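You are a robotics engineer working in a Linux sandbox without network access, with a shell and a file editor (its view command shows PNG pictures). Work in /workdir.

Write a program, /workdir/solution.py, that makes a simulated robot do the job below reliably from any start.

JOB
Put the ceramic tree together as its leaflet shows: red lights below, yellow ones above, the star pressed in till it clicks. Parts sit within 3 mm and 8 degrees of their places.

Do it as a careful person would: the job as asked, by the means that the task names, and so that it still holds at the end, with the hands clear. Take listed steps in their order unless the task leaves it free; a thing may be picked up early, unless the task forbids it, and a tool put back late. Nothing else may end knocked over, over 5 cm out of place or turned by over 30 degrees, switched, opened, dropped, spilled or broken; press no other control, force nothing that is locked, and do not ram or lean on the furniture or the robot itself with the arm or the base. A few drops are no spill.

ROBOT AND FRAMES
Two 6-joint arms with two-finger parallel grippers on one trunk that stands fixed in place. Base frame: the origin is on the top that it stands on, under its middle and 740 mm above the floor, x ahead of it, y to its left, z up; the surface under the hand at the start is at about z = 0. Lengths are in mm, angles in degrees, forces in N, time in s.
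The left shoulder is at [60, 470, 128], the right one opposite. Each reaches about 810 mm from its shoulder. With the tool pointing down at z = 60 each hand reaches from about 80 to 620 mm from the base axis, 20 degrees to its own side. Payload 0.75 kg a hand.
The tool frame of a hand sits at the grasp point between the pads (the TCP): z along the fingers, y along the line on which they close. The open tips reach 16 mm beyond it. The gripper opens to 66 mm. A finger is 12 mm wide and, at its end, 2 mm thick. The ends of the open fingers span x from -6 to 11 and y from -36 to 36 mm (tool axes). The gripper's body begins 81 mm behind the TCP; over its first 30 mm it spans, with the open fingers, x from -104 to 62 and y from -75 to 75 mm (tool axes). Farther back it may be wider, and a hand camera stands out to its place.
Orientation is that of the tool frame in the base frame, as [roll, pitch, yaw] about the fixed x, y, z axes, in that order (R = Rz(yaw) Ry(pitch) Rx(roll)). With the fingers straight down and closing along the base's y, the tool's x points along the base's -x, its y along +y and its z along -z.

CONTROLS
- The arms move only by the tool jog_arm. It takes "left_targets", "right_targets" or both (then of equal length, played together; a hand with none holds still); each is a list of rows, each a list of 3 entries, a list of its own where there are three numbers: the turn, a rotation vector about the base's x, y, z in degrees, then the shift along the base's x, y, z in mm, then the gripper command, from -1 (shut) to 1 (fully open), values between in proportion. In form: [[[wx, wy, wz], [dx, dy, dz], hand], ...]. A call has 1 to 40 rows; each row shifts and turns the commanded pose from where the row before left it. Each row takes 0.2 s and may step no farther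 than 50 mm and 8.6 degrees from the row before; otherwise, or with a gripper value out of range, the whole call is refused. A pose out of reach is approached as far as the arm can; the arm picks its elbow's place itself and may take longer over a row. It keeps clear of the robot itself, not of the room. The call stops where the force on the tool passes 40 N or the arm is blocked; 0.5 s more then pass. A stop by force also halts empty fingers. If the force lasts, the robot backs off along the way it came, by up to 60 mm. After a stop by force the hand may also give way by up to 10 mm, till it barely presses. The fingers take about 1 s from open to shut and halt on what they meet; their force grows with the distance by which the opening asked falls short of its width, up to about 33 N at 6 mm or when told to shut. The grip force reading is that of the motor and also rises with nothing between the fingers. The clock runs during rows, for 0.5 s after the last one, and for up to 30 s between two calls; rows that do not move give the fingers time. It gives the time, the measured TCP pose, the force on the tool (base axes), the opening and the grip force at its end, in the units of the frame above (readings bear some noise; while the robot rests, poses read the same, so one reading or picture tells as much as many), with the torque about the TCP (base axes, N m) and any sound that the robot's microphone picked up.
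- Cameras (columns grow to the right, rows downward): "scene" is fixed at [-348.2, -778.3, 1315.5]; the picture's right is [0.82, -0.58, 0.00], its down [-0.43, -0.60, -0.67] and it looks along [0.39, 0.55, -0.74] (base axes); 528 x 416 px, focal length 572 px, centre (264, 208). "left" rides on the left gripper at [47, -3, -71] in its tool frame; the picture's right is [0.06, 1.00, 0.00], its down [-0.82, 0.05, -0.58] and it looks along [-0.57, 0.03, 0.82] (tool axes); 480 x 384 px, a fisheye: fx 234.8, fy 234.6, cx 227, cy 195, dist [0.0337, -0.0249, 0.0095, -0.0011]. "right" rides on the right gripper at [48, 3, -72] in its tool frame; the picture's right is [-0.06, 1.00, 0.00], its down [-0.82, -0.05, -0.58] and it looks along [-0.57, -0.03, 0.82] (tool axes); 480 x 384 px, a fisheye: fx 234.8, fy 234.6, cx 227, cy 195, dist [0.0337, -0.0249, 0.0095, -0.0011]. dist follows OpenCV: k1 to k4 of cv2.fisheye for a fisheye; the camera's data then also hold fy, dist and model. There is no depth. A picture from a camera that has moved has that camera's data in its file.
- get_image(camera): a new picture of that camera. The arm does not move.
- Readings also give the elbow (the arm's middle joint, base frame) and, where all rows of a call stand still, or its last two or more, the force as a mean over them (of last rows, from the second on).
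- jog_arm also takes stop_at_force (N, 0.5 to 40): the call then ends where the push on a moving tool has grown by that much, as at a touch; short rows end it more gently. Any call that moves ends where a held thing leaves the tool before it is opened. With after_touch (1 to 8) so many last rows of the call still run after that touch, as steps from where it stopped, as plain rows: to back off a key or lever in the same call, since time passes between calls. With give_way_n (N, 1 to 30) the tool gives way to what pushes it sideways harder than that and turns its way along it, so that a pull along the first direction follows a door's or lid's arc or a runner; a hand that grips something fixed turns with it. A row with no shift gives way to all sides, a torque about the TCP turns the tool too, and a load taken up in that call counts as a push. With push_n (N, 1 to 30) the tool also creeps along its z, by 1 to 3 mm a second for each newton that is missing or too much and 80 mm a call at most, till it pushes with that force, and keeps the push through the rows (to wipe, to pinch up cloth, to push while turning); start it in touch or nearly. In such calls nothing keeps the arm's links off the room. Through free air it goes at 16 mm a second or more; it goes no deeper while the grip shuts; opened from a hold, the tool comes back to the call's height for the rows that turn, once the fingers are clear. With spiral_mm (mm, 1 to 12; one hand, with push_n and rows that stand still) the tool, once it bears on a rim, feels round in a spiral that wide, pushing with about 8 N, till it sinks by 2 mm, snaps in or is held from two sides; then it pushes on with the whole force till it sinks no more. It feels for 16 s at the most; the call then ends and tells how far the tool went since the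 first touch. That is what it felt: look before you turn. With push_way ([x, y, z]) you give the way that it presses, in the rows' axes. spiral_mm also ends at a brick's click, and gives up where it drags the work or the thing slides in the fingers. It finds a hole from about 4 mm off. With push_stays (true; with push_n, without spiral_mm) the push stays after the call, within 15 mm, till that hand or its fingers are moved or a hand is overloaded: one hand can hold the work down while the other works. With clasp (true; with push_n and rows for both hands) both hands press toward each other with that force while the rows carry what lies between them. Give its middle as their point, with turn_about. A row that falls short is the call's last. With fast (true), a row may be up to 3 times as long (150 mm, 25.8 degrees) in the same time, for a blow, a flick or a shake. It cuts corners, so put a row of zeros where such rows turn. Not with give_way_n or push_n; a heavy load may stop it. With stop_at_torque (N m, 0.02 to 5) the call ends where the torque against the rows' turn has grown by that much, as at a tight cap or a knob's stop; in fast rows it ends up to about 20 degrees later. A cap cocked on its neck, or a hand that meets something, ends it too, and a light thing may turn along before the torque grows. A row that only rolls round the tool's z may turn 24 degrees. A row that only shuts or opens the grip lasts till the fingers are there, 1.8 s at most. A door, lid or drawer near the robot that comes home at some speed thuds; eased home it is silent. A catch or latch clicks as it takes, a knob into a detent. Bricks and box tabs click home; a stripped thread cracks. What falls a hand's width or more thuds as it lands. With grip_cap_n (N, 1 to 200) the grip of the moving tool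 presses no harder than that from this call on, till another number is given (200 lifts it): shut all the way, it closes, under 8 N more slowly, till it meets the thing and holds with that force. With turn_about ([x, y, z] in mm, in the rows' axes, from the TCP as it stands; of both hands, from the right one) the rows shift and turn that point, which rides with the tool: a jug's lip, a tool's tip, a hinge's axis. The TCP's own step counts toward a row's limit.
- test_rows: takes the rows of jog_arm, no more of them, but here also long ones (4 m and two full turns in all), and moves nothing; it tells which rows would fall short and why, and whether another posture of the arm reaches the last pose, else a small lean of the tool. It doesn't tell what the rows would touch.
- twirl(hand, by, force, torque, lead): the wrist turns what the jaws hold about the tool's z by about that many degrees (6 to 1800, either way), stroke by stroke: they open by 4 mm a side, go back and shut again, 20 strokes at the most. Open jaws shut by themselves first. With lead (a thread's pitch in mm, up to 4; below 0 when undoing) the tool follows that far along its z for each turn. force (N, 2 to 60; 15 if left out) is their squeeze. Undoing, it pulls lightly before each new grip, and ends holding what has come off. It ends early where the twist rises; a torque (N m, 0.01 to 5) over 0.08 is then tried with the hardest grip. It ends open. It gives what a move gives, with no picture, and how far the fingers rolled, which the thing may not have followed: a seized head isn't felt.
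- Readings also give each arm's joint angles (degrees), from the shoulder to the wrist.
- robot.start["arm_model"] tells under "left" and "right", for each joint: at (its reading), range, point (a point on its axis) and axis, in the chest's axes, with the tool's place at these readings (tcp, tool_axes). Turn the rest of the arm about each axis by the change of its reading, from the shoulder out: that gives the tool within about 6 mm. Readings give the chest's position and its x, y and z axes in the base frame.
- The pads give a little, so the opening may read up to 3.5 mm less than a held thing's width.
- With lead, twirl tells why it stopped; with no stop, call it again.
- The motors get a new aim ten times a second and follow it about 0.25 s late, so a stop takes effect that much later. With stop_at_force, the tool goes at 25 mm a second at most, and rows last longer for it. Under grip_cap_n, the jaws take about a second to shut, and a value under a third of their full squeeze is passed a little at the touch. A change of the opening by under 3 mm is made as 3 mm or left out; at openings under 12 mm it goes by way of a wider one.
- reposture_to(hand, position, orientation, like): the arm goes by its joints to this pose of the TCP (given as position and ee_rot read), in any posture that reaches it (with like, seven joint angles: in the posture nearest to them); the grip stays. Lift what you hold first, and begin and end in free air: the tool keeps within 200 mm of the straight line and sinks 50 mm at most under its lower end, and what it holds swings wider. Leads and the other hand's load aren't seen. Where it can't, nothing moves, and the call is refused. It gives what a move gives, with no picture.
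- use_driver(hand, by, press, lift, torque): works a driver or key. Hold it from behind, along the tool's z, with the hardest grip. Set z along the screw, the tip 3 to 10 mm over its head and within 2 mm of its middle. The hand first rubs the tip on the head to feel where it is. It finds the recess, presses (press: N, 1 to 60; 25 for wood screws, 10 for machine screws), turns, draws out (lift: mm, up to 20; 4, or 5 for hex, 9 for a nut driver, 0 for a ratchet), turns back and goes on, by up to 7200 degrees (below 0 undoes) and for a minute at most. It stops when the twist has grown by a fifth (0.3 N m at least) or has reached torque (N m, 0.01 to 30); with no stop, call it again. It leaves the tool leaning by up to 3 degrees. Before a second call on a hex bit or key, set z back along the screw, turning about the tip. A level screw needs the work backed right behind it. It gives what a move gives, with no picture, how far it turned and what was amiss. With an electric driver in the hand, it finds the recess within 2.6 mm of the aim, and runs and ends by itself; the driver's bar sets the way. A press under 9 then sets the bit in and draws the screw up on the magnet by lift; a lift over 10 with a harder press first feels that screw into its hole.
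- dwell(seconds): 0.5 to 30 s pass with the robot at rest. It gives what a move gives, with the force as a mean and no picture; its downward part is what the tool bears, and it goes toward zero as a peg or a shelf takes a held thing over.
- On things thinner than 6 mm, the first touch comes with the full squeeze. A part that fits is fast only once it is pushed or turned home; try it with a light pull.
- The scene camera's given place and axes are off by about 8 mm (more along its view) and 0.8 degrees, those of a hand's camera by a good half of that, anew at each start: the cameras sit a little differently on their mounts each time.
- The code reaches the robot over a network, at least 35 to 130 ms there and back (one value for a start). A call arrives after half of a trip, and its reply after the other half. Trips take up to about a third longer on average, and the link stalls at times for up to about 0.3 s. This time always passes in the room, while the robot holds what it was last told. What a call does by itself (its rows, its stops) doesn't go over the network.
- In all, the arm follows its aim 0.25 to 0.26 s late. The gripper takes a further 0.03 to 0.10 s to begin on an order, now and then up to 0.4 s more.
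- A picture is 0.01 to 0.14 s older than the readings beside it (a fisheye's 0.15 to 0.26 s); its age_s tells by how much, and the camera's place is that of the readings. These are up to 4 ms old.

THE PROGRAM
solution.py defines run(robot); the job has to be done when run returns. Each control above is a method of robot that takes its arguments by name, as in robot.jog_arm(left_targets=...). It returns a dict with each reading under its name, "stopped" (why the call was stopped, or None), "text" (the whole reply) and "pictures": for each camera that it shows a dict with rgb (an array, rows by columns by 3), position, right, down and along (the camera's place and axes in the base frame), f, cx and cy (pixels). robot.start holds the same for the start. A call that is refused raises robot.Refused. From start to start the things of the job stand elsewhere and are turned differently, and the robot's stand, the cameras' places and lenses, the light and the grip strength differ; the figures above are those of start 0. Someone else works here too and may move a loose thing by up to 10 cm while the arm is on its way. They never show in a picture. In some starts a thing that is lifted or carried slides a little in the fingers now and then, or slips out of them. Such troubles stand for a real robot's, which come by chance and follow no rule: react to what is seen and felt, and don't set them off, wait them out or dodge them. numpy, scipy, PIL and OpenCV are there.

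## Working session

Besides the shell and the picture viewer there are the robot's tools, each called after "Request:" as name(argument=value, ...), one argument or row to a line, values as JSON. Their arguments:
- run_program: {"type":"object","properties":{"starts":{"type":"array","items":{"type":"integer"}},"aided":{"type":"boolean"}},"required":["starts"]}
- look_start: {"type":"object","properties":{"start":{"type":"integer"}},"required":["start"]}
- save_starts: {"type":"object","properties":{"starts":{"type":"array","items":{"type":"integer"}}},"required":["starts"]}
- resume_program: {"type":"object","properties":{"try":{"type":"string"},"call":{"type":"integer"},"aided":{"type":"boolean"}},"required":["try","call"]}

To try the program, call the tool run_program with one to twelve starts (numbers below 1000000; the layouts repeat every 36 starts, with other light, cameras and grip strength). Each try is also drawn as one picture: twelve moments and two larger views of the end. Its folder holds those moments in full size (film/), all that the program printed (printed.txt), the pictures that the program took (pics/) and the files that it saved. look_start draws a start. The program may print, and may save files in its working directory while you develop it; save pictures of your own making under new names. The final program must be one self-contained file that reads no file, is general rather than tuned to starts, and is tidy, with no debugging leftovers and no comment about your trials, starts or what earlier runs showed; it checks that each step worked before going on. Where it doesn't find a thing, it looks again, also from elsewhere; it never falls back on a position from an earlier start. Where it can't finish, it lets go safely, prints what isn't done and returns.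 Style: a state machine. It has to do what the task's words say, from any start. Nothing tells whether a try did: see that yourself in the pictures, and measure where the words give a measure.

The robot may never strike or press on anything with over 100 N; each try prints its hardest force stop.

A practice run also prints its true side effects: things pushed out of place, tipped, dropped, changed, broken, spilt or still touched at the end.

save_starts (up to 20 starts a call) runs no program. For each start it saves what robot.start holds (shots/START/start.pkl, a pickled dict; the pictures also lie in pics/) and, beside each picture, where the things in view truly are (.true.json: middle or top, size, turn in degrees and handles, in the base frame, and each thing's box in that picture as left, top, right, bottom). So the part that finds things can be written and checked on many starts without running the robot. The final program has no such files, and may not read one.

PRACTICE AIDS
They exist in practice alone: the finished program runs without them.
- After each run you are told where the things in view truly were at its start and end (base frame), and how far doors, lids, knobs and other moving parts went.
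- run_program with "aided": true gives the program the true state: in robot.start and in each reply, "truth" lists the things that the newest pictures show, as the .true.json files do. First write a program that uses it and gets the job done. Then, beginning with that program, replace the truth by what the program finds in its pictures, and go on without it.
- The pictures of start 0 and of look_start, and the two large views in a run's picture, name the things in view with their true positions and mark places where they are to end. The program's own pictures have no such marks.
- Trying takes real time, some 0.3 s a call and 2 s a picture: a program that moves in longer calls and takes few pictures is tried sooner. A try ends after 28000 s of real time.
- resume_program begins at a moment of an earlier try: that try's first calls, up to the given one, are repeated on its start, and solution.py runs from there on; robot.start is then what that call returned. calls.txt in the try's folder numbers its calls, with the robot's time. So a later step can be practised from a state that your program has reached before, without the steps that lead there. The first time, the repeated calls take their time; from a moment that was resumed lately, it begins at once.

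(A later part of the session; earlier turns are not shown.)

View /workdir/tmp/c.png

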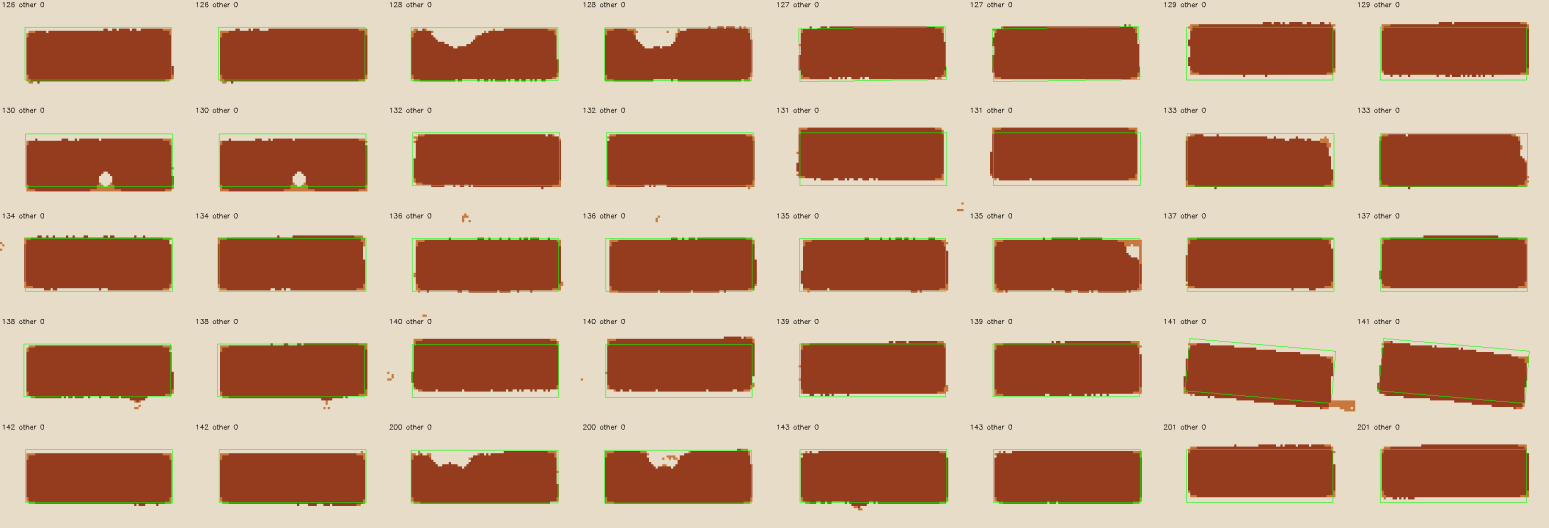

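```bash
cd /workdir; wc -l src/*; cat fin.sh mk.sh; cat src/a_geometry.py src/b_shapes.py
```

```text
   200 src/a_geometry.py
   155 src/b_shapes.py
   209 src/c_vision.py
   306 src/d_finding.py
   228 src/e_arm.py
   158 src/f_room.py
   244 src/g_planner.py
   575 src/h_job.py
  2075 total
#!/bin/bash
# fin.sh: the clean build
cd /workdir; cat src/[a-h]_*.py | grep -v 'NOTES\.' > solution.py; python3 -m py_compile solution.py
#!/bin/bash
# mk.sh [extra.py]: development build
cd /workdir; cat src/[a-h]_*.py rec.py $1 > solution.py; python3 -m py_compile solution.py
"""Put the ceramic tree together: large tier, red lights, medium tier, yellow lights, small tier, star.

Lengths are in mm and angles in degrees. A pose is a 4 x 4 matrix in the base frame unless its
name says otherwise. A part's own frame has its origin under its middle and z along its axis.
"""
from typing import NamedTuple

import cv2
import numpy as np
from scipy.ndimage import gaussian_filter1d, median_filter
from scipy.spatial.transform import Rotation


# ---------------------------------------------------------------------------------- geometry

def turn(axis, degrees):
    """Pose, or array of poses, that turns about the axis 0, 1 or 2."""
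    angle = np.radians(np.asarray(degrees, float))
    i, j = (axis + 1) % 3, (axis + 2) % 3
    result = np.zeros(angle.shape + (4, 4))
    result[..., axis, axis] = result[..., 3, 3] = 1
    result[..., i, i] = result[..., j, j] = np.cos(angle)
    result[..., j, i] = np.sin(angle)
    result[..., i, j] = -np.sin(angle)
    return result


def shift(x=0.0, y=0.0, z=0.0):
    result = np.eye(4)
    result[:3, 3] = x, y, z
    return result


def nudge(step):
    """Pose, or array of poses, from a shift and a rotation vector."""
    step = np.asarray(step, float)
    result = np.zeros(step.shape[:-1] + (4, 4))
    result[..., :3, :3] = Rotation.from_rotvec(step[..., 3:], degrees=True).as_matrix()
    result[..., :3, 3], result[..., 3, 3] = step[..., :3], 1
    return result


def twist(pose):
    """Shift and rotation vector of a pose, or of an array of poses."""
    spin = Rotation.from_matrix(pose[..., :3, :3]).as_rotvec(degrees=True)
    return np.concatenate([pose[..., :3, 3], spin], -1)


inverse = np.linalg.inv


def carry(pose, points):
    """The points, given in the pose's frame, in the outer frame."""
    return np.asarray(points, float) @ np.swapaxes(pose[..., :3, :3], -1, -2) + (
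        pose[:3, 3] if pose.ndim == 2 else pose[..., None, :3, 3])


def length(vectors):
    return np.linalg.norm(vectors, axis=-1)


def unit(vectors):
    return vectors / (length(vectors)[..., None] + 1e-12)


def heading(vector):
    return np.degrees(np.arctan2(vector[1], vector[0]))


def lean(pose):
    """Angle between the pose's z and the vertical."""
    return np.degrees(np.arccos(np.clip(pose[2, 2], -1, 1)))


def wrap(angle, period=360.0):
    return (angle + period / 2) % period - period / 2


def ring(radius, z, count, first=0.0):
    angle = np.radians(first + np.arange(count) * 360 / count)
    return np.c_[radius * np.cos(angle), radius * np.sin(angle), np.full(count, float(z))]


def between(start, end, count):
    return np.linspace(np.asarray(start, float), np.asarray(end, float), count)


def upright(pose, z=None):
    """The pose stood plumb, with its heading kept."""
    x, y, height = pose[:3, 3]
    return shift(x, y, height if z is None else z) @ turn(2, heading(pose[:, 0]))


def hand_down(yaw, tilt=0.0):
    """Tool pointing down, its camera looking toward yaw; a tilt lowers the camera's side."""
    return turn(2, yaw) @ turn(1, 180 - np.asarray(tilt, float))


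# -------------------------------------------------------------------------------- kinematics

SHOULDERS = {"left": np.array([60.0, 470.0, 128.3]), "right": np.array([60.0, -470.0, 128.3])}
ELBOW_OFFSET, UPPER_ARM, FOREARM, HAND = 60.0, 300.0, 300.0, 200.0
JOINT_MIN = np.array([-150, -60, 30, -125, 14, -168])
JOINT_MAX = np.array([150, 67, 168, 125, 120, 168])


def links(side, joints):
    """Poses of the elbow, the wrist and the tool for one or many sets of joint angles."""
    q = np.moveaxis(np.asarray(joints, float), -1, 0)
    elbow = shift(*SHOULDERS[side]) @ turn(2, q[0]) @ turn(1, q[1]) @ shift(ELBOW_OFFSET, 0, UPPER_ARM)
    wrist = elbow @ turn(1, q[2]) @ shift(z=FOREARM)
    return elbow, wrist, wrist @ turn(2, q[3]) @ turn(1, q[4]) @ turn(2, q[5]) @ shift(z=HAND)


def forward(side, joints):
    return links(side, joints)[2]


def backward(side, tool):
    """Joint angles, elbow up, for one or many tool poses; the arm is stretched where they are too far."""
    x, y, z = np.moveaxis(tool[..., :3, 3] - HAND * tool[..., :3, 2] - SHOULDERS[side], -1, 0)
    upper, bend = np.hypot(ELBOW_OFFSET, UPPER_ARM), np.arctan2(ELBOW_OFFSET, UPPER_ARM)
    cosine = (x * x + y * y + z * z - upper ** 2 - FOREARM ** 2) / (2 * upper * FOREARM)
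    fold = np.arccos(np.clip(cosine, -1, 1))
    rise = np.arctan2(np.hypot(x, y), z) - np.arctan2(FOREARM * np.sin(fold), upper + FOREARM * np.cos(fold))
    q1, q2, q3 = np.degrees([np.arctan2(y, x), rise - bend, fold + bend])
    rest = turn(1, -q2 - q3) @ turn(2, -q1) @ tool
    wrist = np.degrees([np.arctan2(rest[..., 1, 2], rest[..., 0, 2]),
                        np.arccos(np.clip(rest[..., 2, 2], -1, 1)),
                        np.arctan2(rest[..., 2, 1], -rest[..., 2, 0])])
    return np.stack([q1, q2, q3, *wrist], -1)


def strain(joints):
    """A cost for coming near the joints' limits; it is infinite beyond them."""
    margin = np.minimum(joints - JOINT_MIN, JOINT_MAX - joints)
    return np.where(margin.min(-1) < 0, np.inf, np.square(np.maximum(1 - margin / 15, 0)).sum(-1))


class Calibration:
    """How far each arm's shoulder (five values), joints (six) and fingers (five) lie from their readings.

    It is learnt from sightings of landmarks: parts that stand plumb at a known height.
    """

    SPREAD = np.array([5, 2, 1, 0.2, 0.4, 0.7, 0.5, 0.5, 2.2, 2.0, 2.5, 0.35, 0.25, 0.4, 0.07, 0.07])
    SIGHTING_FLOOR = np.diag(np.square([0.15, 0.15, 0.25, 0.1, 0.1, 0.1]))

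    def __init__(self):
        self.errors = {side: np.zeros(len(self.SPREAD)) for side in SHOULDERS}
        self.sightings = {side: [] for side in SHOULDERS}
        self.landmarks = []

    @staticmethod
    def end_errors(side, errors):
        shoulder = shift(*SHOULDERS[side]) @ nudge(np.r_[errors[:5], 0]) @ shift(*-SHOULDERS[side])
        return shoulder, nudge(np.r_[errors[11:], 0])

    def tool_at(self, side, joints, errors=None):
        errors = self.errors[side] if errors is None else errors
        shoulder, fingers = self.end_errors(side, errors)
        return shoulder @ forward(side, joints + errors[5:11]) @ fingers

    def joints_for(self, side, tool):
        shoulder, fingers = self.end_errors(side, self.errors[side])
        return backward(side, inverse(shoulder) @ tool @ inverse(fingers)) - self.errors[side][5:11]

    def add_landmark(self, pose):
        self.landmarks.append(pose)
        return len(self.landmarks) - 1

    def add_sighting(self, side, joints, landmark, in_tool, information):
        weight = np.linalg.cholesky(inverse(inverse(information + 1e-4 * np.eye(6)) + self.SIGHTING_FLOOR)).T
        self.sightings[side].append((joints, landmark, inverse(in_tool), weight))

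    def solve(self):
        count = len(self.SPREAD)
        seen = {side: [np.array(column) for column in zip(*rows)] for side, rows in self.sightings.items() if rows}

        def unpack(x):
            moves = np.zeros((len(self.landmarks), 6))
            moves[:, [0, 1, 5]] = x[2 * count:].reshape(-1, 3)
            return dict(zip(SHOULDERS, x[:2 * count].reshape(2, -1))), np.array(self.landmarks) @ nudge(moves)

        def misfit(x):
            errors, landmarks = unpack(x)
            terms = [error / self.SPREAD for error in errors.values()] + [x[2 * count:] / 100]
            for side, (joints, index, tool_seen, weight) in seen.items():
                gap = twist(tool_seen @ inverse(self.tool_at(side, joints, errors[side])) @ landmarks[index])
                terms.append(weight @ gap[..., None])
            return np.concatenate([term.ravel() for term in terms])

        x = np.concatenate([*self.errors.values(), np.zeros(3 * len(self.landmarks))])
        for tolerance in (40, 8, 3):
            error = misfit(x)
            slopes = np.stack([misfit(x + 1e-3 * axis) - error for axis in np.eye(len(x))], 1) / 1e-3
            trust = np.r_[np.ones(len(x)), 1 / (1 + (error[len(x):] / tolerance) ** 2)]
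            x = x - np.linalg.solve(slopes.T * trust @ slopes, slopes.T * trust @ error)
        self.errors, landmarks = unpack(x)
        self.landmarks = list(landmarks)


# ------------------------------------------------------------------------------------ shapes
# Every shape tells which of its edges a camera at `eye` (in the shape's frame) can see, as
# points with tangents, and how such an edge looks in a picture.

TENON_WIDTH, TENON_HEIGHT, STEM_LENGTH = 34.0, 15.0, 10.0
STAR_SHOULDER = 50.5  # height at which fingers 20 mm apart meet the star from above
PADS, FINGERTIPS = np.array([(4.5, 0.0, 12.5), (4.2, 0.0, 16.3)])  # their middles, in the tool's frame


class Grip(NamedTuple):
    """How a part is held."""

    width: float
    spare: float  # how much wider the fingers open for it
    standing: float  # height of the fingertips when it stands
    step: float  # the turns about its axis that give the same hold
    lying: float = 0.0  # place of the pads along its axis when it lies


def lathe(*profile):
    return np.concatenate([ring(radius, z, 32) for radius, z in profile])


class Scalloped:
    """A round ceramic part with scalloped rims, a top to hold it by and maybe four sockets.

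    A rim is given by its phase in scallops, its radii near a tip and in a valley, and its height.
    The top is given by its radius and by the heights at which it begins and ends.
    `toppled` is the lean that it has when it lies on its side.
    """

    PLACES = np.array([0.09, 0.21, 0.35, 0.5, 0.65, 0.79, 0.91])

    def __init__(self, name, count, rims, top, toppled, sockets=np.zeros((0, 3)), white=False):
        self.name, self.count, self.rims, self.sockets = name, count, rims, sockets
        self.channel, self.look = ("white", "outward") if white else ("blue", "ridge")
        self.radius, self.platform, self.height = rims[0][1] + 3, top[1], top[2]
        self.square = top[0] > TENON_WIDTH / 2
        self.grip = Grip(TENON_WIDTH if self.square else 2 * top[0], 20, self.platform + 2.5, 90 if self.square else 15)
        self.middle = np.array([0, 0, 0.4 * self.height])
        self.area = np.multiply((0.7, 4), self.radius ** 2)
        self.lying = shift(z=-carry(turn(1, toppled), (self.radius - 5, 0, rims[0][3]))[2]) @ turn(1, toppled)
        self.core = np.array([(valley, z) for _, _, valley, z in rims] + [(top[0], top[1]), (top[0], top[2])])
        outline = np.r_[[(self.radius - 2, 0), (self.radius, rims[0][3])], self.core[1:] + [3, 0]]
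        outline = np.concatenate([between(lower, upper, 3) for lower, upper in zip(outline, outline[1:])])
        self.pieces = [lathe(lower, upper) for lower, upper in zip(outline, outline[1:])]
        self.hull = np.concatenate(self.pieces[:3] + self.pieces[3::3])[::3]
        self.profile = np.array([1, 0.71, 0.24, 0] if white else [1, 0.61, 0.18, 0])
        loops = [self.rim_points(*rim) for rim in rims]
        self.points = np.concatenate(loops)
        self.tangents = np.concatenate([-unit(np.gradient(loop.reshape(count, -1, 3), axis=1)).reshape(-1, 3)
                                        for loop in loops])

    def rim_points(self, phase, tip, valley, z):
        radius = np.tile(valley + (tip - valley) * np.r_[self.profile, self.profile[2::-1]], self.count)
        angle = 2 * np.pi * (np.arange(self.count)[:, None] + self.PLACES + phase).ravel() / self.count
        return np.c_[radius * np.cos(angle), radius * np.sin(angle), np.full(len(angle), float(z))]

    def edges(self, eye):
        sight = self.points[:, None] + unit(eye - self.points)[:, None] * np.arange(5, 80, 2.0)[:, None]
        solid = np.interp(sight[..., 2], self.core[:, 1], self.core[:, 0], left=0, right=0)
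        hidden = length(sight[..., :2]) < solid + 2 * (sight[..., 2] > self.points[:, None, 2] + 10)
        for socket in self.sockets:
            hidden |= (length(sight[..., :2] - socket[:2]) < 8.5) & (sight[..., 2] < socket[2] + 1)
        seen = ~hidden.any(1) | hidden.any(1).all()
        return self.points[seen], self.tangents[seen]


class Peg:
    """A small part on a stem, made of convex pieces and known by its silhouette.

    `range_error` is how much farther from the camera its tip lies in the hand than its fit tells.
    """

    def __init__(self, name, colour, area, pieces, look, middle, lying, spacing, grip, range_error):
        self.name, self.colour, self.area, self.grip = name, colour, area, grip
        self.pieces, self.look, self.spacing, self.range_error = pieces, look, spacing, range_error
        self.channel = "ruddy" if colour == "red" else "warm"
        self.hull = np.concatenate([piece[::1 + len(piece) // 40] for piece in pieces])
        self.middle = np.array([0.0, 0.0, middle])
        self.lying = lying
        self.height = max(piece[:, 2].max() for piece in pieces)
        self.radius = max(piece[:, 0].max() for piece in pieces)

    def edges(self, eye):
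        ahead = unit(self.middle - eye)
        right = unit(np.cross(ahead, np.eye(3)[np.abs(ahead).argmin()]))
        axes = np.c_[right, np.cross(ahead, right)] * length(self.middle - eye)

        def flat(points):
            return ((points - eye) @ axes / ((points - eye) @ ahead)[:, None]).astype(np.float32)

        hulls = [piece[cv2.convexHull(flat(piece), returnPoints=False).ravel()] for piece in self.pieces]
        points, tangents = [], []
        for hull in hulls:
            loop = np.r_[hull, hull[:1]]
            run = np.r_[0, np.cumsum(length(np.diff(flat(loop), axis=0)))]
            at = np.arange(0, run[-1], self.spacing)
            behind, here, beyond = (np.stack([np.interp((at + step) % run[-1], run, c) for c in loop.T], -1)
                                    for step in (-0.8, 0, 0.8))
            keep = length(flat(beyond) - flat(behind)) > 1.45
            for other in hulls:
                if other is not hull:
                    corners = flat(other)
                    keep &= np.array([cv2.pointPolygonTest(corners, p, True) < -0.8 for p in flat(here).tolist()])
            points.append(here[keep])
            tangents.append(unit(beyond - behind)[keep])
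        return np.concatenate(points), np.concatenate(tangents)


class Fingers:
    """The dark fingers as their own hand's camera sees them, in the tool's frame."""

    channel, look, middle = "dark", "outward", np.zeros(3)
    LINES = np.array([[(-23.9, 6.29, -48.3), (-0.8, -0.05, 17.0)], [(0.8, 0.08, 15.9), (8.9, 0.25, 16.3)],
                      [(8.4, 2.04, 16.6), (18.4, 23.1, -32.7)], [(9.9, 6.86, -43.3), (6.9, 5.73, -28.6)],
                      [(20.1, 7.93, -54.0), (12.7, 6.97, -46.0)], [(8.8, 7.85, -55.9), (20.4, 7.79, -56.0)]])
    COUNTS = (14, 4, 12, 4, 5, 6)

    def __init__(self, opening):
        self.lines = self.LINES + [0, opening / 2, 0]

    def edges(self, eye):
        points = np.concatenate([between(*line, n) for line, n in zip(self.lines, self.COUNTS)])
        tangents = np.repeat(unit(self.lines[:, 1] - self.lines[:, 0]), self.COUNTS, 0)
        return np.r_[points, points * [1, -1, 1]], np.r_[tangents, tangents * [-1, 1, -1]]


def star_points(radius, notch, thickness, height):
    """The five points of the star, each a convex piece."""
    kite = np.array([(0, 0), (notch, -36), (radius, 0), (notch, 36)])
    pieces = []
    for angle in range(0, 360, 72):
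        direction = np.radians(kite[:, 1] + angle)
        face = np.c_[kite[:, 0] * np.sin(direction), np.zeros(4), height + kite[:, 0] * np.cos(direction)]
        pieces.append(np.r_[face + [0, thickness / 2, 0], face - [0, thickness / 2, 0]])
    return pieces


STEM = lathe((1.2, 0), (2.45, 1.5), (2.45, STEM_LENGTH + 0.5))
BULB = lathe((5.45, 10), (5.6, 17), (5.85, 22), (5.25, 26), (3.4, 32), (0.6, 38.2))

BASE = Scalloped("base", 16, [(0, 66.5, 63.9, 8.6)], (21, 36, 51), 135, white=True)
LARGE = Scalloped("large tier", 12, [(0, 90.5, 82.5, 8.85), (0.5, 70.1, 63.85, 21.4), (0, 48.5, 44.65, 38.5)],
                  (21, 50, 65), 142, sockets=ring(79.5, 26.8, 4))
MEDIUM = Scalloped("medium tier", 12, [(0.5, 64.7, 58.95, 7.4), (0, 44.05, 40.3, 20.7), (0.5, 35.4, 33.2, 35.65)],
                   (21, 46, 61), 132, sockets=ring(53.7, 25.5, 4, 45))
SMALL = Scalloped("small tier", 8, [(0, 38.55, 35.5, 8.2), (0.5, 32.0, 29.35, 21.2), (0, 21.95, 20.65, 36.0)],
                  (10, 48, 60), 118, sockets=np.array([[0, 0, 59.4]]))
RED, YELLOW = (Peg(colour + " light", colour, (55, 400), [BULB, STEM], "outward", 21, shift(z=5.6) @ turn(1, 89), 1.3,
                   Grip(11, 11, 12.5, 15, 19), 1.0) for colour in ("red", "yellow"))
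STAR = Peg("star", "yellow", (400, 1200), [lathe((6.55, 10), (6.55, 18.2)), STEM] + star_points(22.5, 10.2, 6.5, 34.3),
           "either", 32, shift(z=8.4) @ turn(1, 94) @ turn(2, 90), 1.8, Grip(42.8, 12, 30, 180, 41.2), 2.3)
```

```bash
cd /workdir; cat src/f_room.py src/g_planner.py
```

```text
# -------------------------------------------------------------------------------------- room

class Part:
    """A part of the tree, and what is known about it."""

    def __init__(self, shape, pose, seen_from=0.0):
        self.shape, self.pose, self.seen_from = shape, pose, seen_from
        self.in_hand = None  # its pose in the tool's frame while it is held
        self.askew = False  # whether that pose has been lost track of
        self.squared = False  # whether its pose tells which way its tenon faces
        self.mounted = shape is BASE
        self.inspections, self.failures, self.set_downs = 0, 0, 0

    @property
    def middle(self):
        return carry(self.pose, self.shape.middle)

    @property
    def lies(self):
        return isinstance(self.shape, Peg) and lean(self.pose) > 45

    @property
    def top_side(self):
        return (np.eye(4) if self.lies else self.pose)[:3, 2]

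    @property
    def toppled(self):
        return isinstance(self.shape, Scalloped) and lean(self.pose) > 90


def cell_of(points):
    """Row and column of the cell under each point."""
    index = np.clip((points[..., :2] - CELLS[0, 0]) / CELL + 0.5, 0, np.array(CELLS.shape[:2]) - 1).astype(int)
    return index[..., 0], index[..., 1]


def footprint(points):
    corners = np.stack(cell_of(points)[::-1], -1).astype(np.int32)
    return cv2.fillConvexPoly(np.zeros(CELLS.shape[:2], np.uint8), cv2.convexHull(corners), 1) > 0


class Room:
    """The parts, and the heights of everything else around them."""

    TIMBER_HEIGHT, CLUTTER_HEIGHT, LEAFLET_SLOPE, LEAFLET_HEIGHT = 18, 55, 2.0, 280
    NEAREST_LEAFLET, NEAREST_WALL = 470, 625
    NEAR_RIGHT_CORNER = (-75, -330)  # of the work area; behind it is the table's edge, right of it another kit

    def __init__(self):
        self.parts = []
        self.bare, self.timber = np.zeros((2,) + CELLS.shape[:2], bool)
        self.block_votes = np.zeros(CELLS.shape[:2])  # for a wooden block on each cell, less those against
        self.false_places = []
        self.wall = self.NEAREST_WALL

    @property
    def sill(self):
        """Two corners of a box round the window sill, which juts out from the left wall."""
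        return np.array([(-500, self.wall - 66, 225), (290, 1000, 340)])

    @property
    def block(self):
        return grow(grow(grow(self.block_votes > 0, 2), -6), 4)

    def part(self, shape):
        return next((part for part in self.parts if part.shape is shape), None)

    def loose(self, shape):
        return [part for part in self.parts if part.shape is shape and not part.mounted and part.in_hand is None]

    def ceramics(self, but):
        return [part for part in self.parts if isinstance(part.shape, Scalloped) and part.shape is not but]

    def add_ceramic(self, shape, pose):
        """Take note of the base or of a tier; one that stands on the table shows that the wall is farther off."""
        self.parts.append(Part(shape, pose))
        self.wall = max(self.wall, pose[1, 3] + shape.radius + 50 * (lean(pose) < 4))

    def discard(self, part):
        """Forget a part that was seen wrongly, and take no blob there for one again."""
        if part in self.parts:
            self.parts.remove(part)
            self.false_places.append((part.shape, part.middle))

    def merge(self, part):
        """Forget the other sightings of this loose peg, which has just been measured."""
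        ground = footprint(carry(part.pose, part.shape.hull))
        for other in self.loose(RED) + self.loose(YELLOW) + self.loose(STAR):
            if other is not part and (ground & footprint(carry(other.pose, other.shape.hull))).any():
                self.parts.remove(other)

    def ground_of(self, part):
        """The cells under the part and around it, as far as they are not those of a wooden block."""
        return grow(footprint(carry(part.pose, part.shape.hull)), 5) & ~self.block

    def note(self, view):
        """Take note of the bare table and of the loose pegs that the view shows."""
        self.note_table(view)
        behind = np.zeros(view.lens.size, bool)
        for part in self.parts:
            if part.in_hand is None and (part.mounted or isinstance(part.shape, Scalloped)):
                behind |= view.silhouette(part.shape, part.pose)
        for shape in (RED, YELLOW, STAR):
            self.note_pegs(view, shape, grow(behind, 4))

    def note_table(self, view):
        near = length(CELLS - view.camera[:2, 3]) < 1.3 * view.camera[2, 3]
        masks = grow(view.colour("table"), -1), view.colour("timber") & ~grow(view.colour("yellow"), 3)
        (_, table, timber), (_, table_beyond, timber_top) = (from_above(view, z, *masks) for z in (0, 15))
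        self.bare &= ~grow(grow(near & timber, -5), 4)
        self.bare |= near & grow(grow(table, -2), 2)
        self.timber |= near & timber
        self.block_votes = np.clip(self.block_votes + near * (1.0 * (timber & timber_top) - (table | table_beyond)), -3, 4)

    def note_pegs(self, view, shape, behind):
        """Add the pegs of this shape that the view shows, and drop those whose place it shows empty."""
        unseen, eye = self.loose(shape), view.camera[:3, 3]
        for blob, place in peg_blobs(view, shape):
            doubted = any(other is shape and length(place - at) < 20 for other, at in self.false_places)
            if doubted or behind[blob].mean() > 0.6 or (place[:2] < self.NEAR_RIGHT_CORNER).any():
                continue
            distance = length(place - eye)
            asides = {part: length(np.cross(part.middle - eye, unit(place - eye))) for part in self.loose(shape)}
            part = min(asides, key=asides.get, default=None)
            if part is None or asides[part] > 8 + 0.03 * max(distance, part.seen_from):
                part = Part(shape, None, np.inf)
                self.parts.append(part)
            if distance < 0.8 * part.seen_from:
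                part.pose, part.seen_from = resting_guesses(view, shape, blob, place)[0], distance
            unseen = [other for other in unseen if other is not part]
        coloured = view.colour(shape.colour)
        for part in unseen:
            around = grow(view.silhouette(shape, part.pose), 4)
            in_sight = view.shows(view.project(part.middle[None])).all() and not (around & (view.mask | behind)).any()
            if in_sight and length(part.middle - eye) < 330 and coloured[around].mean() < 0.03:
                self.parts.remove(part)

    def heights(self, without=None):
        """For every cell, the height of what stands on it."""
        x, y = np.moveaxis(CELLS, -1, 0)
        standing = [part for part in self.parts if part.in_hand is None]
        free = self.bare.copy()
        for part in standing:
            free |= self.ground_of(part)
        free = grow(grow(free, 3), -3)
        heights = np.where(free, 0, np.where(grow(self.timber, 3), self.TIMBER_HEIGHT, self.CLUTTER_HEIGHT))
        leaflet_foot = median_filter(np.where(free, x, self.NEAREST_LEAFLET).max(0), 21)
        heights = np.maximum(heights, np.minimum(self.LEAFLET_SLOPE * (x - leaflet_foot), self.LEAFLET_HEIGHT))
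        heights[(y > self.wall) | (np.hypot(np.maximum(x, 0), y) < 30 + np.clip(-x, 0, 25))] = 1000
        for shoulder in SHOULDERS.values():
            heights[length(CELLS - shoulder[:2]) < 50] = 160
        for part in standing:
            for piece in part.shape.pieces if part is not without else []:
                corners = carry(part.pose, piece)
                heights = np.maximum(heights, footprint(corners) * corners[:, 2].max())
        return heights.astype(np.float32)


# ---------------------------------------------------------------------------------- planning

HOVER, FLATTEST_HAND = 45.0, 55.0
HAND_OUTLINE = np.array([(2, 30, -12), (-5, 45, -47), (47, 0, -82), (0, 60, -92), (-100, 8, -110)])
SHOULDER_ZONE = ((134, 96), (75, 130))  # radii and heights of upright cylinders


def hand_points(opening):
    """Points on the outside of the hand, in the tool's frame."""
    fingers = [(x, side * (opening / 2 + thickness), 16 - back) for back in (0, 6, 13, 22, 34, 50, 72)
               for side in (-1, 1) for thickness in (0, 2 + 0.43 * back)
               for x in np.linspace(-1 - 0.36 * back, 9 + 0.2 * back, 3)]
    body = [(x, y, z) for z, count in ((-81, 7), (-111, 3))
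            for x in np.linspace(-104, 62, count) for y in np.linspace(-75, 75, count)]
    cameras = [(x, y, z) for x, z in ((30, -60), (68, -60), (-120, -110), (-120, -150)) for y in (-22, 0, 22)]
    return np.array(fingers + body + cameras)


def shoulder_gap(side, tools):
    """For each tool pose, how far the hand stays outside the zone that the robot keeps free round its shoulder."""
    points = carry(tools, np.r_[HAND_OUTLINE, HAND_OUTLINE * [1, -1, 1]])
    distance = length(points[..., :2] - SHOULDERS[side][:2])
    return np.min([np.maximum(distance - radius, points[..., 2] - height) for radius, height in SHOULDER_ZONE], (0, -1))


def loaded_hand_points(arm):
    points = hand_points(arm.opening)
    return points if arm.load is None else np.r_[points, carry(arm.load.in_hand, arm.load.shape.hull)]


def swaying(arm, tools):
    """A cost for each tool pose in which a held tier leans, since it may swing in the fingers then."""
    return 12 * (1 - (tools @ arm.load.in_hand)[:, 2, 2]) if arm.holds_tier else np.zeros(len(tools))


def loftiness(arm, tools):
    """A cost for each tool pose in which a held tier hangs high, since ceramics are best carried low."""
    return np.clip((tools @ arm.load.in_hand)[:, 2, 3] / 25 - 2, 0, 5) if arm.holds_tier else np.zeros(len(tools))


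def holds_of(part):
    """The tool's poses, in the part's frame, for taking it as it rests, and how awkward each one is."""
    grip = part.shape.grip
    if part.lies:
        foot = shift(*carry(part.pose, (0, 0, grip.lying))[:2], 1.5) @ turn(2, heading(part.pose[:, 2]))
        yaws, tilts = (0, 180), (-40, -30, -15, 0, 15, 30, 40, 50)
    else:
        foot = part.pose @ shift(z=grip.standing)
        yaws = np.arange(0, 360, grip.step)
        tilts = (-70, -77, -84, -91) if part.toppled else (-25, -12, 0, 12, 20, 30, 40)
    holds, costs = [], []
    for tilt in tilts:
        height = 5 * abs(np.sin(np.radians(tilt))) + 3.5 * np.cos(np.radians(tilt))
        holds += [inverse(part.pose) @ foot @ shift(z=height) @ hand_down(yaw, tilt) @ shift(*-PADS) for yaw in yaws]
        costs += [(tilt / (70 if part.toppled else 30 if tilt > 0 else 20)) ** 2 / 2] * len(yaws)
    return np.array(holds), np.array(costs)


def on_rim(shape, holds):
    """For each hold, the pose in which the part is let go, in the frame of its rest.

    A tier that is held from its side is stood on its rim, to keep the hand off the table; it settles from there.
    """
    back = -np.moveaxis(holds[..., :3, 2], -1, 0)
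    excess = np.maximum(np.degrees(np.arccos(back[2].clip(-1, 1))) - FLATTEST_HAND, 0) * isinstance(shape, Scalloped)
    pivot = turn(2, heading(back)) @ shift(6 - shape.radius)
    return pivot @ turn(1, -excess) @ inverse(pivot)


class Way(NamedTuple):
    cost: float
    risk: float
    corners: np.ndarray
    path: np.ndarray


class Planner:
    """Chooses an arm's poses and ways by how near they come to its limits and to the things around.

    It shuns poses like the `tried` ones, in which something has gone wrong.
    """

    MARGINS = ((0, 0), (2, 4), (5, 12), (9, 22))  # in cells sideways and in mm upward
    MARGIN_COSTS = np.array([10.0, 1.2, 0.3, 0.06])
    AROUND_LINKS = np.array([(0, 0, -42), (45, 0, 0), (-45, 0, 0), (0, 45, 0), (0, -45, 0)])
    RELAY_COST, WORST_COST = 6.0, 45.0

    def __init__(self, room, tried, without=None):
        self.tried, heights = tried, room.heights(without)
        free, base, self.sill = heights == 0, room.part(BASE), room.sill
        if base:
            self.axis = base.pose[:2, 3]
            free &= length(CELLS - self.axis) > LARGE.radius + 20
        self.clearance = CELL * cv2.distanceTransform(free.astype(np.uint8), cv2.DIST_L2, 5)
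        self.maps = np.dstack([cv2.dilate(heights + np.float32(rise) * (heights > 0), disc(cells))
                               for cells, rise in self.MARGINS])

    def crowding(self, arm, joints, points, sag=0.0):
        """A cost for each set of joint angles, from the arm's links and from these points of its tool."""
        elbow, wrist, tools = links(arm.side, joints)
        centres = np.concatenate([carry(elbow, [(-ELBOW_OFFSET, 0, 0), (0, 0, 0)]),
                                  between(elbow[:, :3, 3], wrist[:, :3, 3], 5)[1:].swapaxes(0, 1)], 1)
        points = np.concatenate([carry(arm.tool_at(joints), np.r_[points, self.AROUND_LINKS - [0, 0, 150]]),
                                 (centres[:, :, None] + self.AROUND_LINKS).reshape(len(joints), -1, 3)], 1)
        touching = self.maps[cell_of(points)] > points[..., 2:] - sag
        touching[..., 0] |= ((points > self.sill[0]) & (points < self.sill[1])).all(-1)
        return (np.sqrt(touching.sum(1)) @ self.MARGIN_COSTS
                + 12 * np.square(np.clip(1 - shoulder_gap(arm.side, tools) / 10, 0, 2)))

    def cost(self, arm, tools, points, sag=0.0):
        """A cost for each tool pose; it is infinite where the arm cannot take it."""
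        joints = arm.joints_for(tools)
        costs = strain(joints)
        possible = np.isfinite(costs)
        if possible.any():
            costs[possible] += self.crowding(arm, joints[possible], points, sag)
            for tool in self.tried:
                gaps = twist(inverse(tool) @ tools[possible])
                costs[possible] += 3 * np.exp(-np.square(gaps / (70, 70, 70, 40, 40, 40)).sum(-1))
        return costs

    def visit(self, arm, shape, tools):
        """A cost for going down to each of these poses with the fingers just open around the shape."""
        points = hand_points(shape.grip.width + shape.grip.spare)
        return self.cost(arm, tools, points) + strain(arm.joints_for(shift(z=HOVER) @ tools))

    def pick(self, arm, part):
        """The arm's possible holds on the part, with their costs."""
        holds, costs = holds_of(part)
        costs = costs + self.visit(arm, part.shape, part.pose @ holds)
        return holds[np.isfinite(costs)], costs[np.isfinite(costs)]

    def place(self, arm, shape, poses, holds):
        """A cost for every pose (rows) and every hold (columns); a hand that points upward is shunned."""
        tools = poses[:, None] @ holds
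        return self.visit(arm, shape, tools) + 4 * np.square(np.maximum(tools[..., 2, 2] + 0.6, 0))

    def mounting(self, arm, shape, seats, holds):
        """As `place`, for seats on the tree.

        A peg is aimed best where the camera has the socket well in view and looks down on it at a slant:
        neither along the peg nor from over the tree's top.
        """
        costs = self.place(arm, shape, seats, holds)
        if isinstance(shape, Peg):
            cameras, radial = holds @ arm.mount, seats[:, None, :2, 3] - self.axis
            eyes, steepness = cameras[:, :3, 3], unit(cameras[:, :3, 3])[:, 2]
            in_view = (steepness > 0.3) & (unit(carry(inverse(cameras), [(0, 0, -25)]))[:, 0, 2] > 0.84)
            inward = -((carry(seats, eyes) - seats[:, None, :3, 3])[..., :2] * radial).sum(-1) / (length(radial) + 5)
            costs += np.where(in_view, 6 * (1 - steepness) ** 2 + 3 * (steepness > END_ON), np.inf)
            return costs + 8 * np.clip((inward - 12) / 30, 0, 1)
        return np.where(-holds[:, 2, 2] > np.cos(np.radians(FLATTEST_HAND)), costs, np.inf)

    def direct(self, arm, part, seats, holds, costs):
        """The cost and the hold of the cheapest way for this arm to bring the part to one of its seats."""
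        totals = costs + self.mounting(arm, part.shape, seats, holds).min(0)
        return totals.min(), holds[totals.argmin()]

    def free_spots(self, shape, arms):
        """Spots on the bare table with room for the shape, and within easy reach of the arms."""
        awkward = np.max([np.abs(length(CELLS - SHOULDERS[arm.side][:2]) - 420) for arm in arms], 0)
        merit = np.minimum(self.clearance - shape.radius, 45) - np.maximum(awkward - 100, 0) / 3
        merit[(self.clearance < shape.radius + 6) | (CELLS[..., 0] < 110)] = -np.inf
        for _ in range(14):
            if merit.max() > -np.inf:
                spot = CELLS[np.unravel_index(merit.argmax(), merit.shape)]
                merit[length(CELLS - spot) < 35] = -np.inf
                yield spot

    def relay(self, giver, taker, part, seats, holds, costs):
        """The cost, the giver's hold and the resting pose of the cheapest way with a stop on the table."""
        shape = part.shape
        rest = shape.lying if part.lies else np.eye(4)
        rest = shift(*-carry(rest, shape.middle)[:2]) @ rest
        later_holds, later_costs = holds_of(Part(shape, rest))
        later_costs = later_costs + self.mounting(taker, shape, seats, later_holds).min(0)
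        rests = np.array([shift(*spot) @ turn(2, yaw) @ rest
                          for spot in self.free_spots(shape, (giver, taker)) for yaw in range(0, 360, 20)])
        if not len(rests):
            return np.inf, None, None
        now, later = np.argsort(costs)[:8], np.argsort(later_costs)[:16]
        giving = costs[now] + self.place(giver, shape, rests, on_rim(shape, holds[now]) @ holds[now])
        taking = later_costs[later] + self.place(taker, shape, rests, later_holds[later])
        room = self.clearance[cell_of(carry(rests, [shape.middle])[:, 0])] - shape.radius
        totals = giving.min(1) + taking.min(1) + 12 / room
        best = totals.argmin()
        return totals[best], holds[now][giving[best].argmin()], rests[best]

    def viewpoint(self, arm, points, distance, earlier=(), facing=(0, 0, 1)):
        """The tool's pose for a slanting look at points that face this way, unlike the earlier poses."""
        middle = points.mean(0)
        bearing, slant, aside, tilt = (grid.ravel() for grid in np.meshgrid(
            np.arange(0, 360, 20), (22, 35, 48, 58), (-60, -30, 0, 30, 60), (-12, 0, 15, 30)))
        eyes = middle + distance * (turn(2, bearing) @ turn(1, -slant))[:, :3, 2]
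        tools = hand_down(bearing + aside, tilt)
        tools[:, :3, 3] = eyes - tools[:, :3, :3] @ arm.mount[:3, 3]
        looking = (tools @ arm.mount)[:, :3, 2]
        off_axis = np.degrees(np.arccos((looking * (middle - eyes) / distance).sum(1).clip(-1, 1)))
        sight = middle + (eyes - middle)[:, None] * np.linspace(0.15, 0.8, 12)[:, None]
        hidden = 1 - arm.would_see(tools, points)
        costs = (self.cost(arm, tools, loaded_hand_points(arm), sag=15) + swaying(arm, tools) + loftiness(arm, tools)
                 + 6 * hidden + 10 * (hidden > 0.6) + 0.3 * ((slant - 35) / 13) ** 2 + 0.4 * (off_axis / 30) ** 2
                 + 3 * (self.maps[..., 1][cell_of(sight)] > sight[..., 2])[:, 2:].any(1)
                 + 20 * np.maximum(0.45 - unit(eyes - middle) @ facing, 0)
                 + np.abs(arm.joints_for(tools) - arm.joints).max(1) / 150)
        for tool in earlier:
            costs += 4 * np.exp(-(length(eyes - carry(tool, arm.mount[:3, 3])) / (0.6 * distance)) ** 2)
        if costs.min() > 14 and distance < 450:
            return self.viewpoint(arm, points, distance + 50, earlier, facing)
        return tools[costs.argmin()]

    def way(self, arm, tool):
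        """Joint angles, one set for each row, to this pose: up as far as needed, across, and down.

        Where each such way comes near to something, its upper corners are varied till one is clear.
        """
        start, points = arm.tool, loaded_hand_points(arm)

        def judged(corners):
            corners = np.clip(corners, JOINT_MIN, JOINT_MAX)
            corners[0], corners[1:-1] = arm.joints, np.clip(corners[1:-1], JOINT_MIN + 6, JOINT_MAX - 6)
            path = paced(arm.side, corners)
            dense = between(np.r_[[arm.joints], path[:-1]], path, 3)[1:].reshape(-1, 6)
            risk = self.crowding(arm, dense, points, sag=12).sum() + 0.05 * swaying(arm, arm.tool_at(dense)).sum()
            return Way(risk + 0.25 * len(path), risk, corners, path)

        def arch(rise):
            level = min(start[2, 3], tool[2, 3]) + rise
            up, down = (arm.joints_for(np.array([shift(z=share * max(level - pose[2, 3], 0)) @ pose
                                                 for share in (0, 0.5, 1)])) for pose in (start, tool))
            return np.r_[up, [(up[-1] + down[-1]) / 2], down[::-1]]

        best = min((judged(arch(rise)) for rise in (0, 25, 50, 80, 120, 170, 230)), key=lambda way: way.cost)
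        dice = np.random.default_rng(0)
        for count in range(300):
            if best.risk < 6:
                break
            change = dice.normal(0, (8, 8, 10, 18, 15, 20)) * dice.uniform(0.2, 1.3)
            bump = np.maximum(1 - np.abs(np.arange(7) - 2 - count % 3) / 2, 0)
            best = min(best, judged(best.corners + bump[:, None] * change), key=lambda way: way.cost)
        NOTES.extend([f'[risk {best.risk:.0f}]'] * int(best.risk > 12))
        return best.path
```

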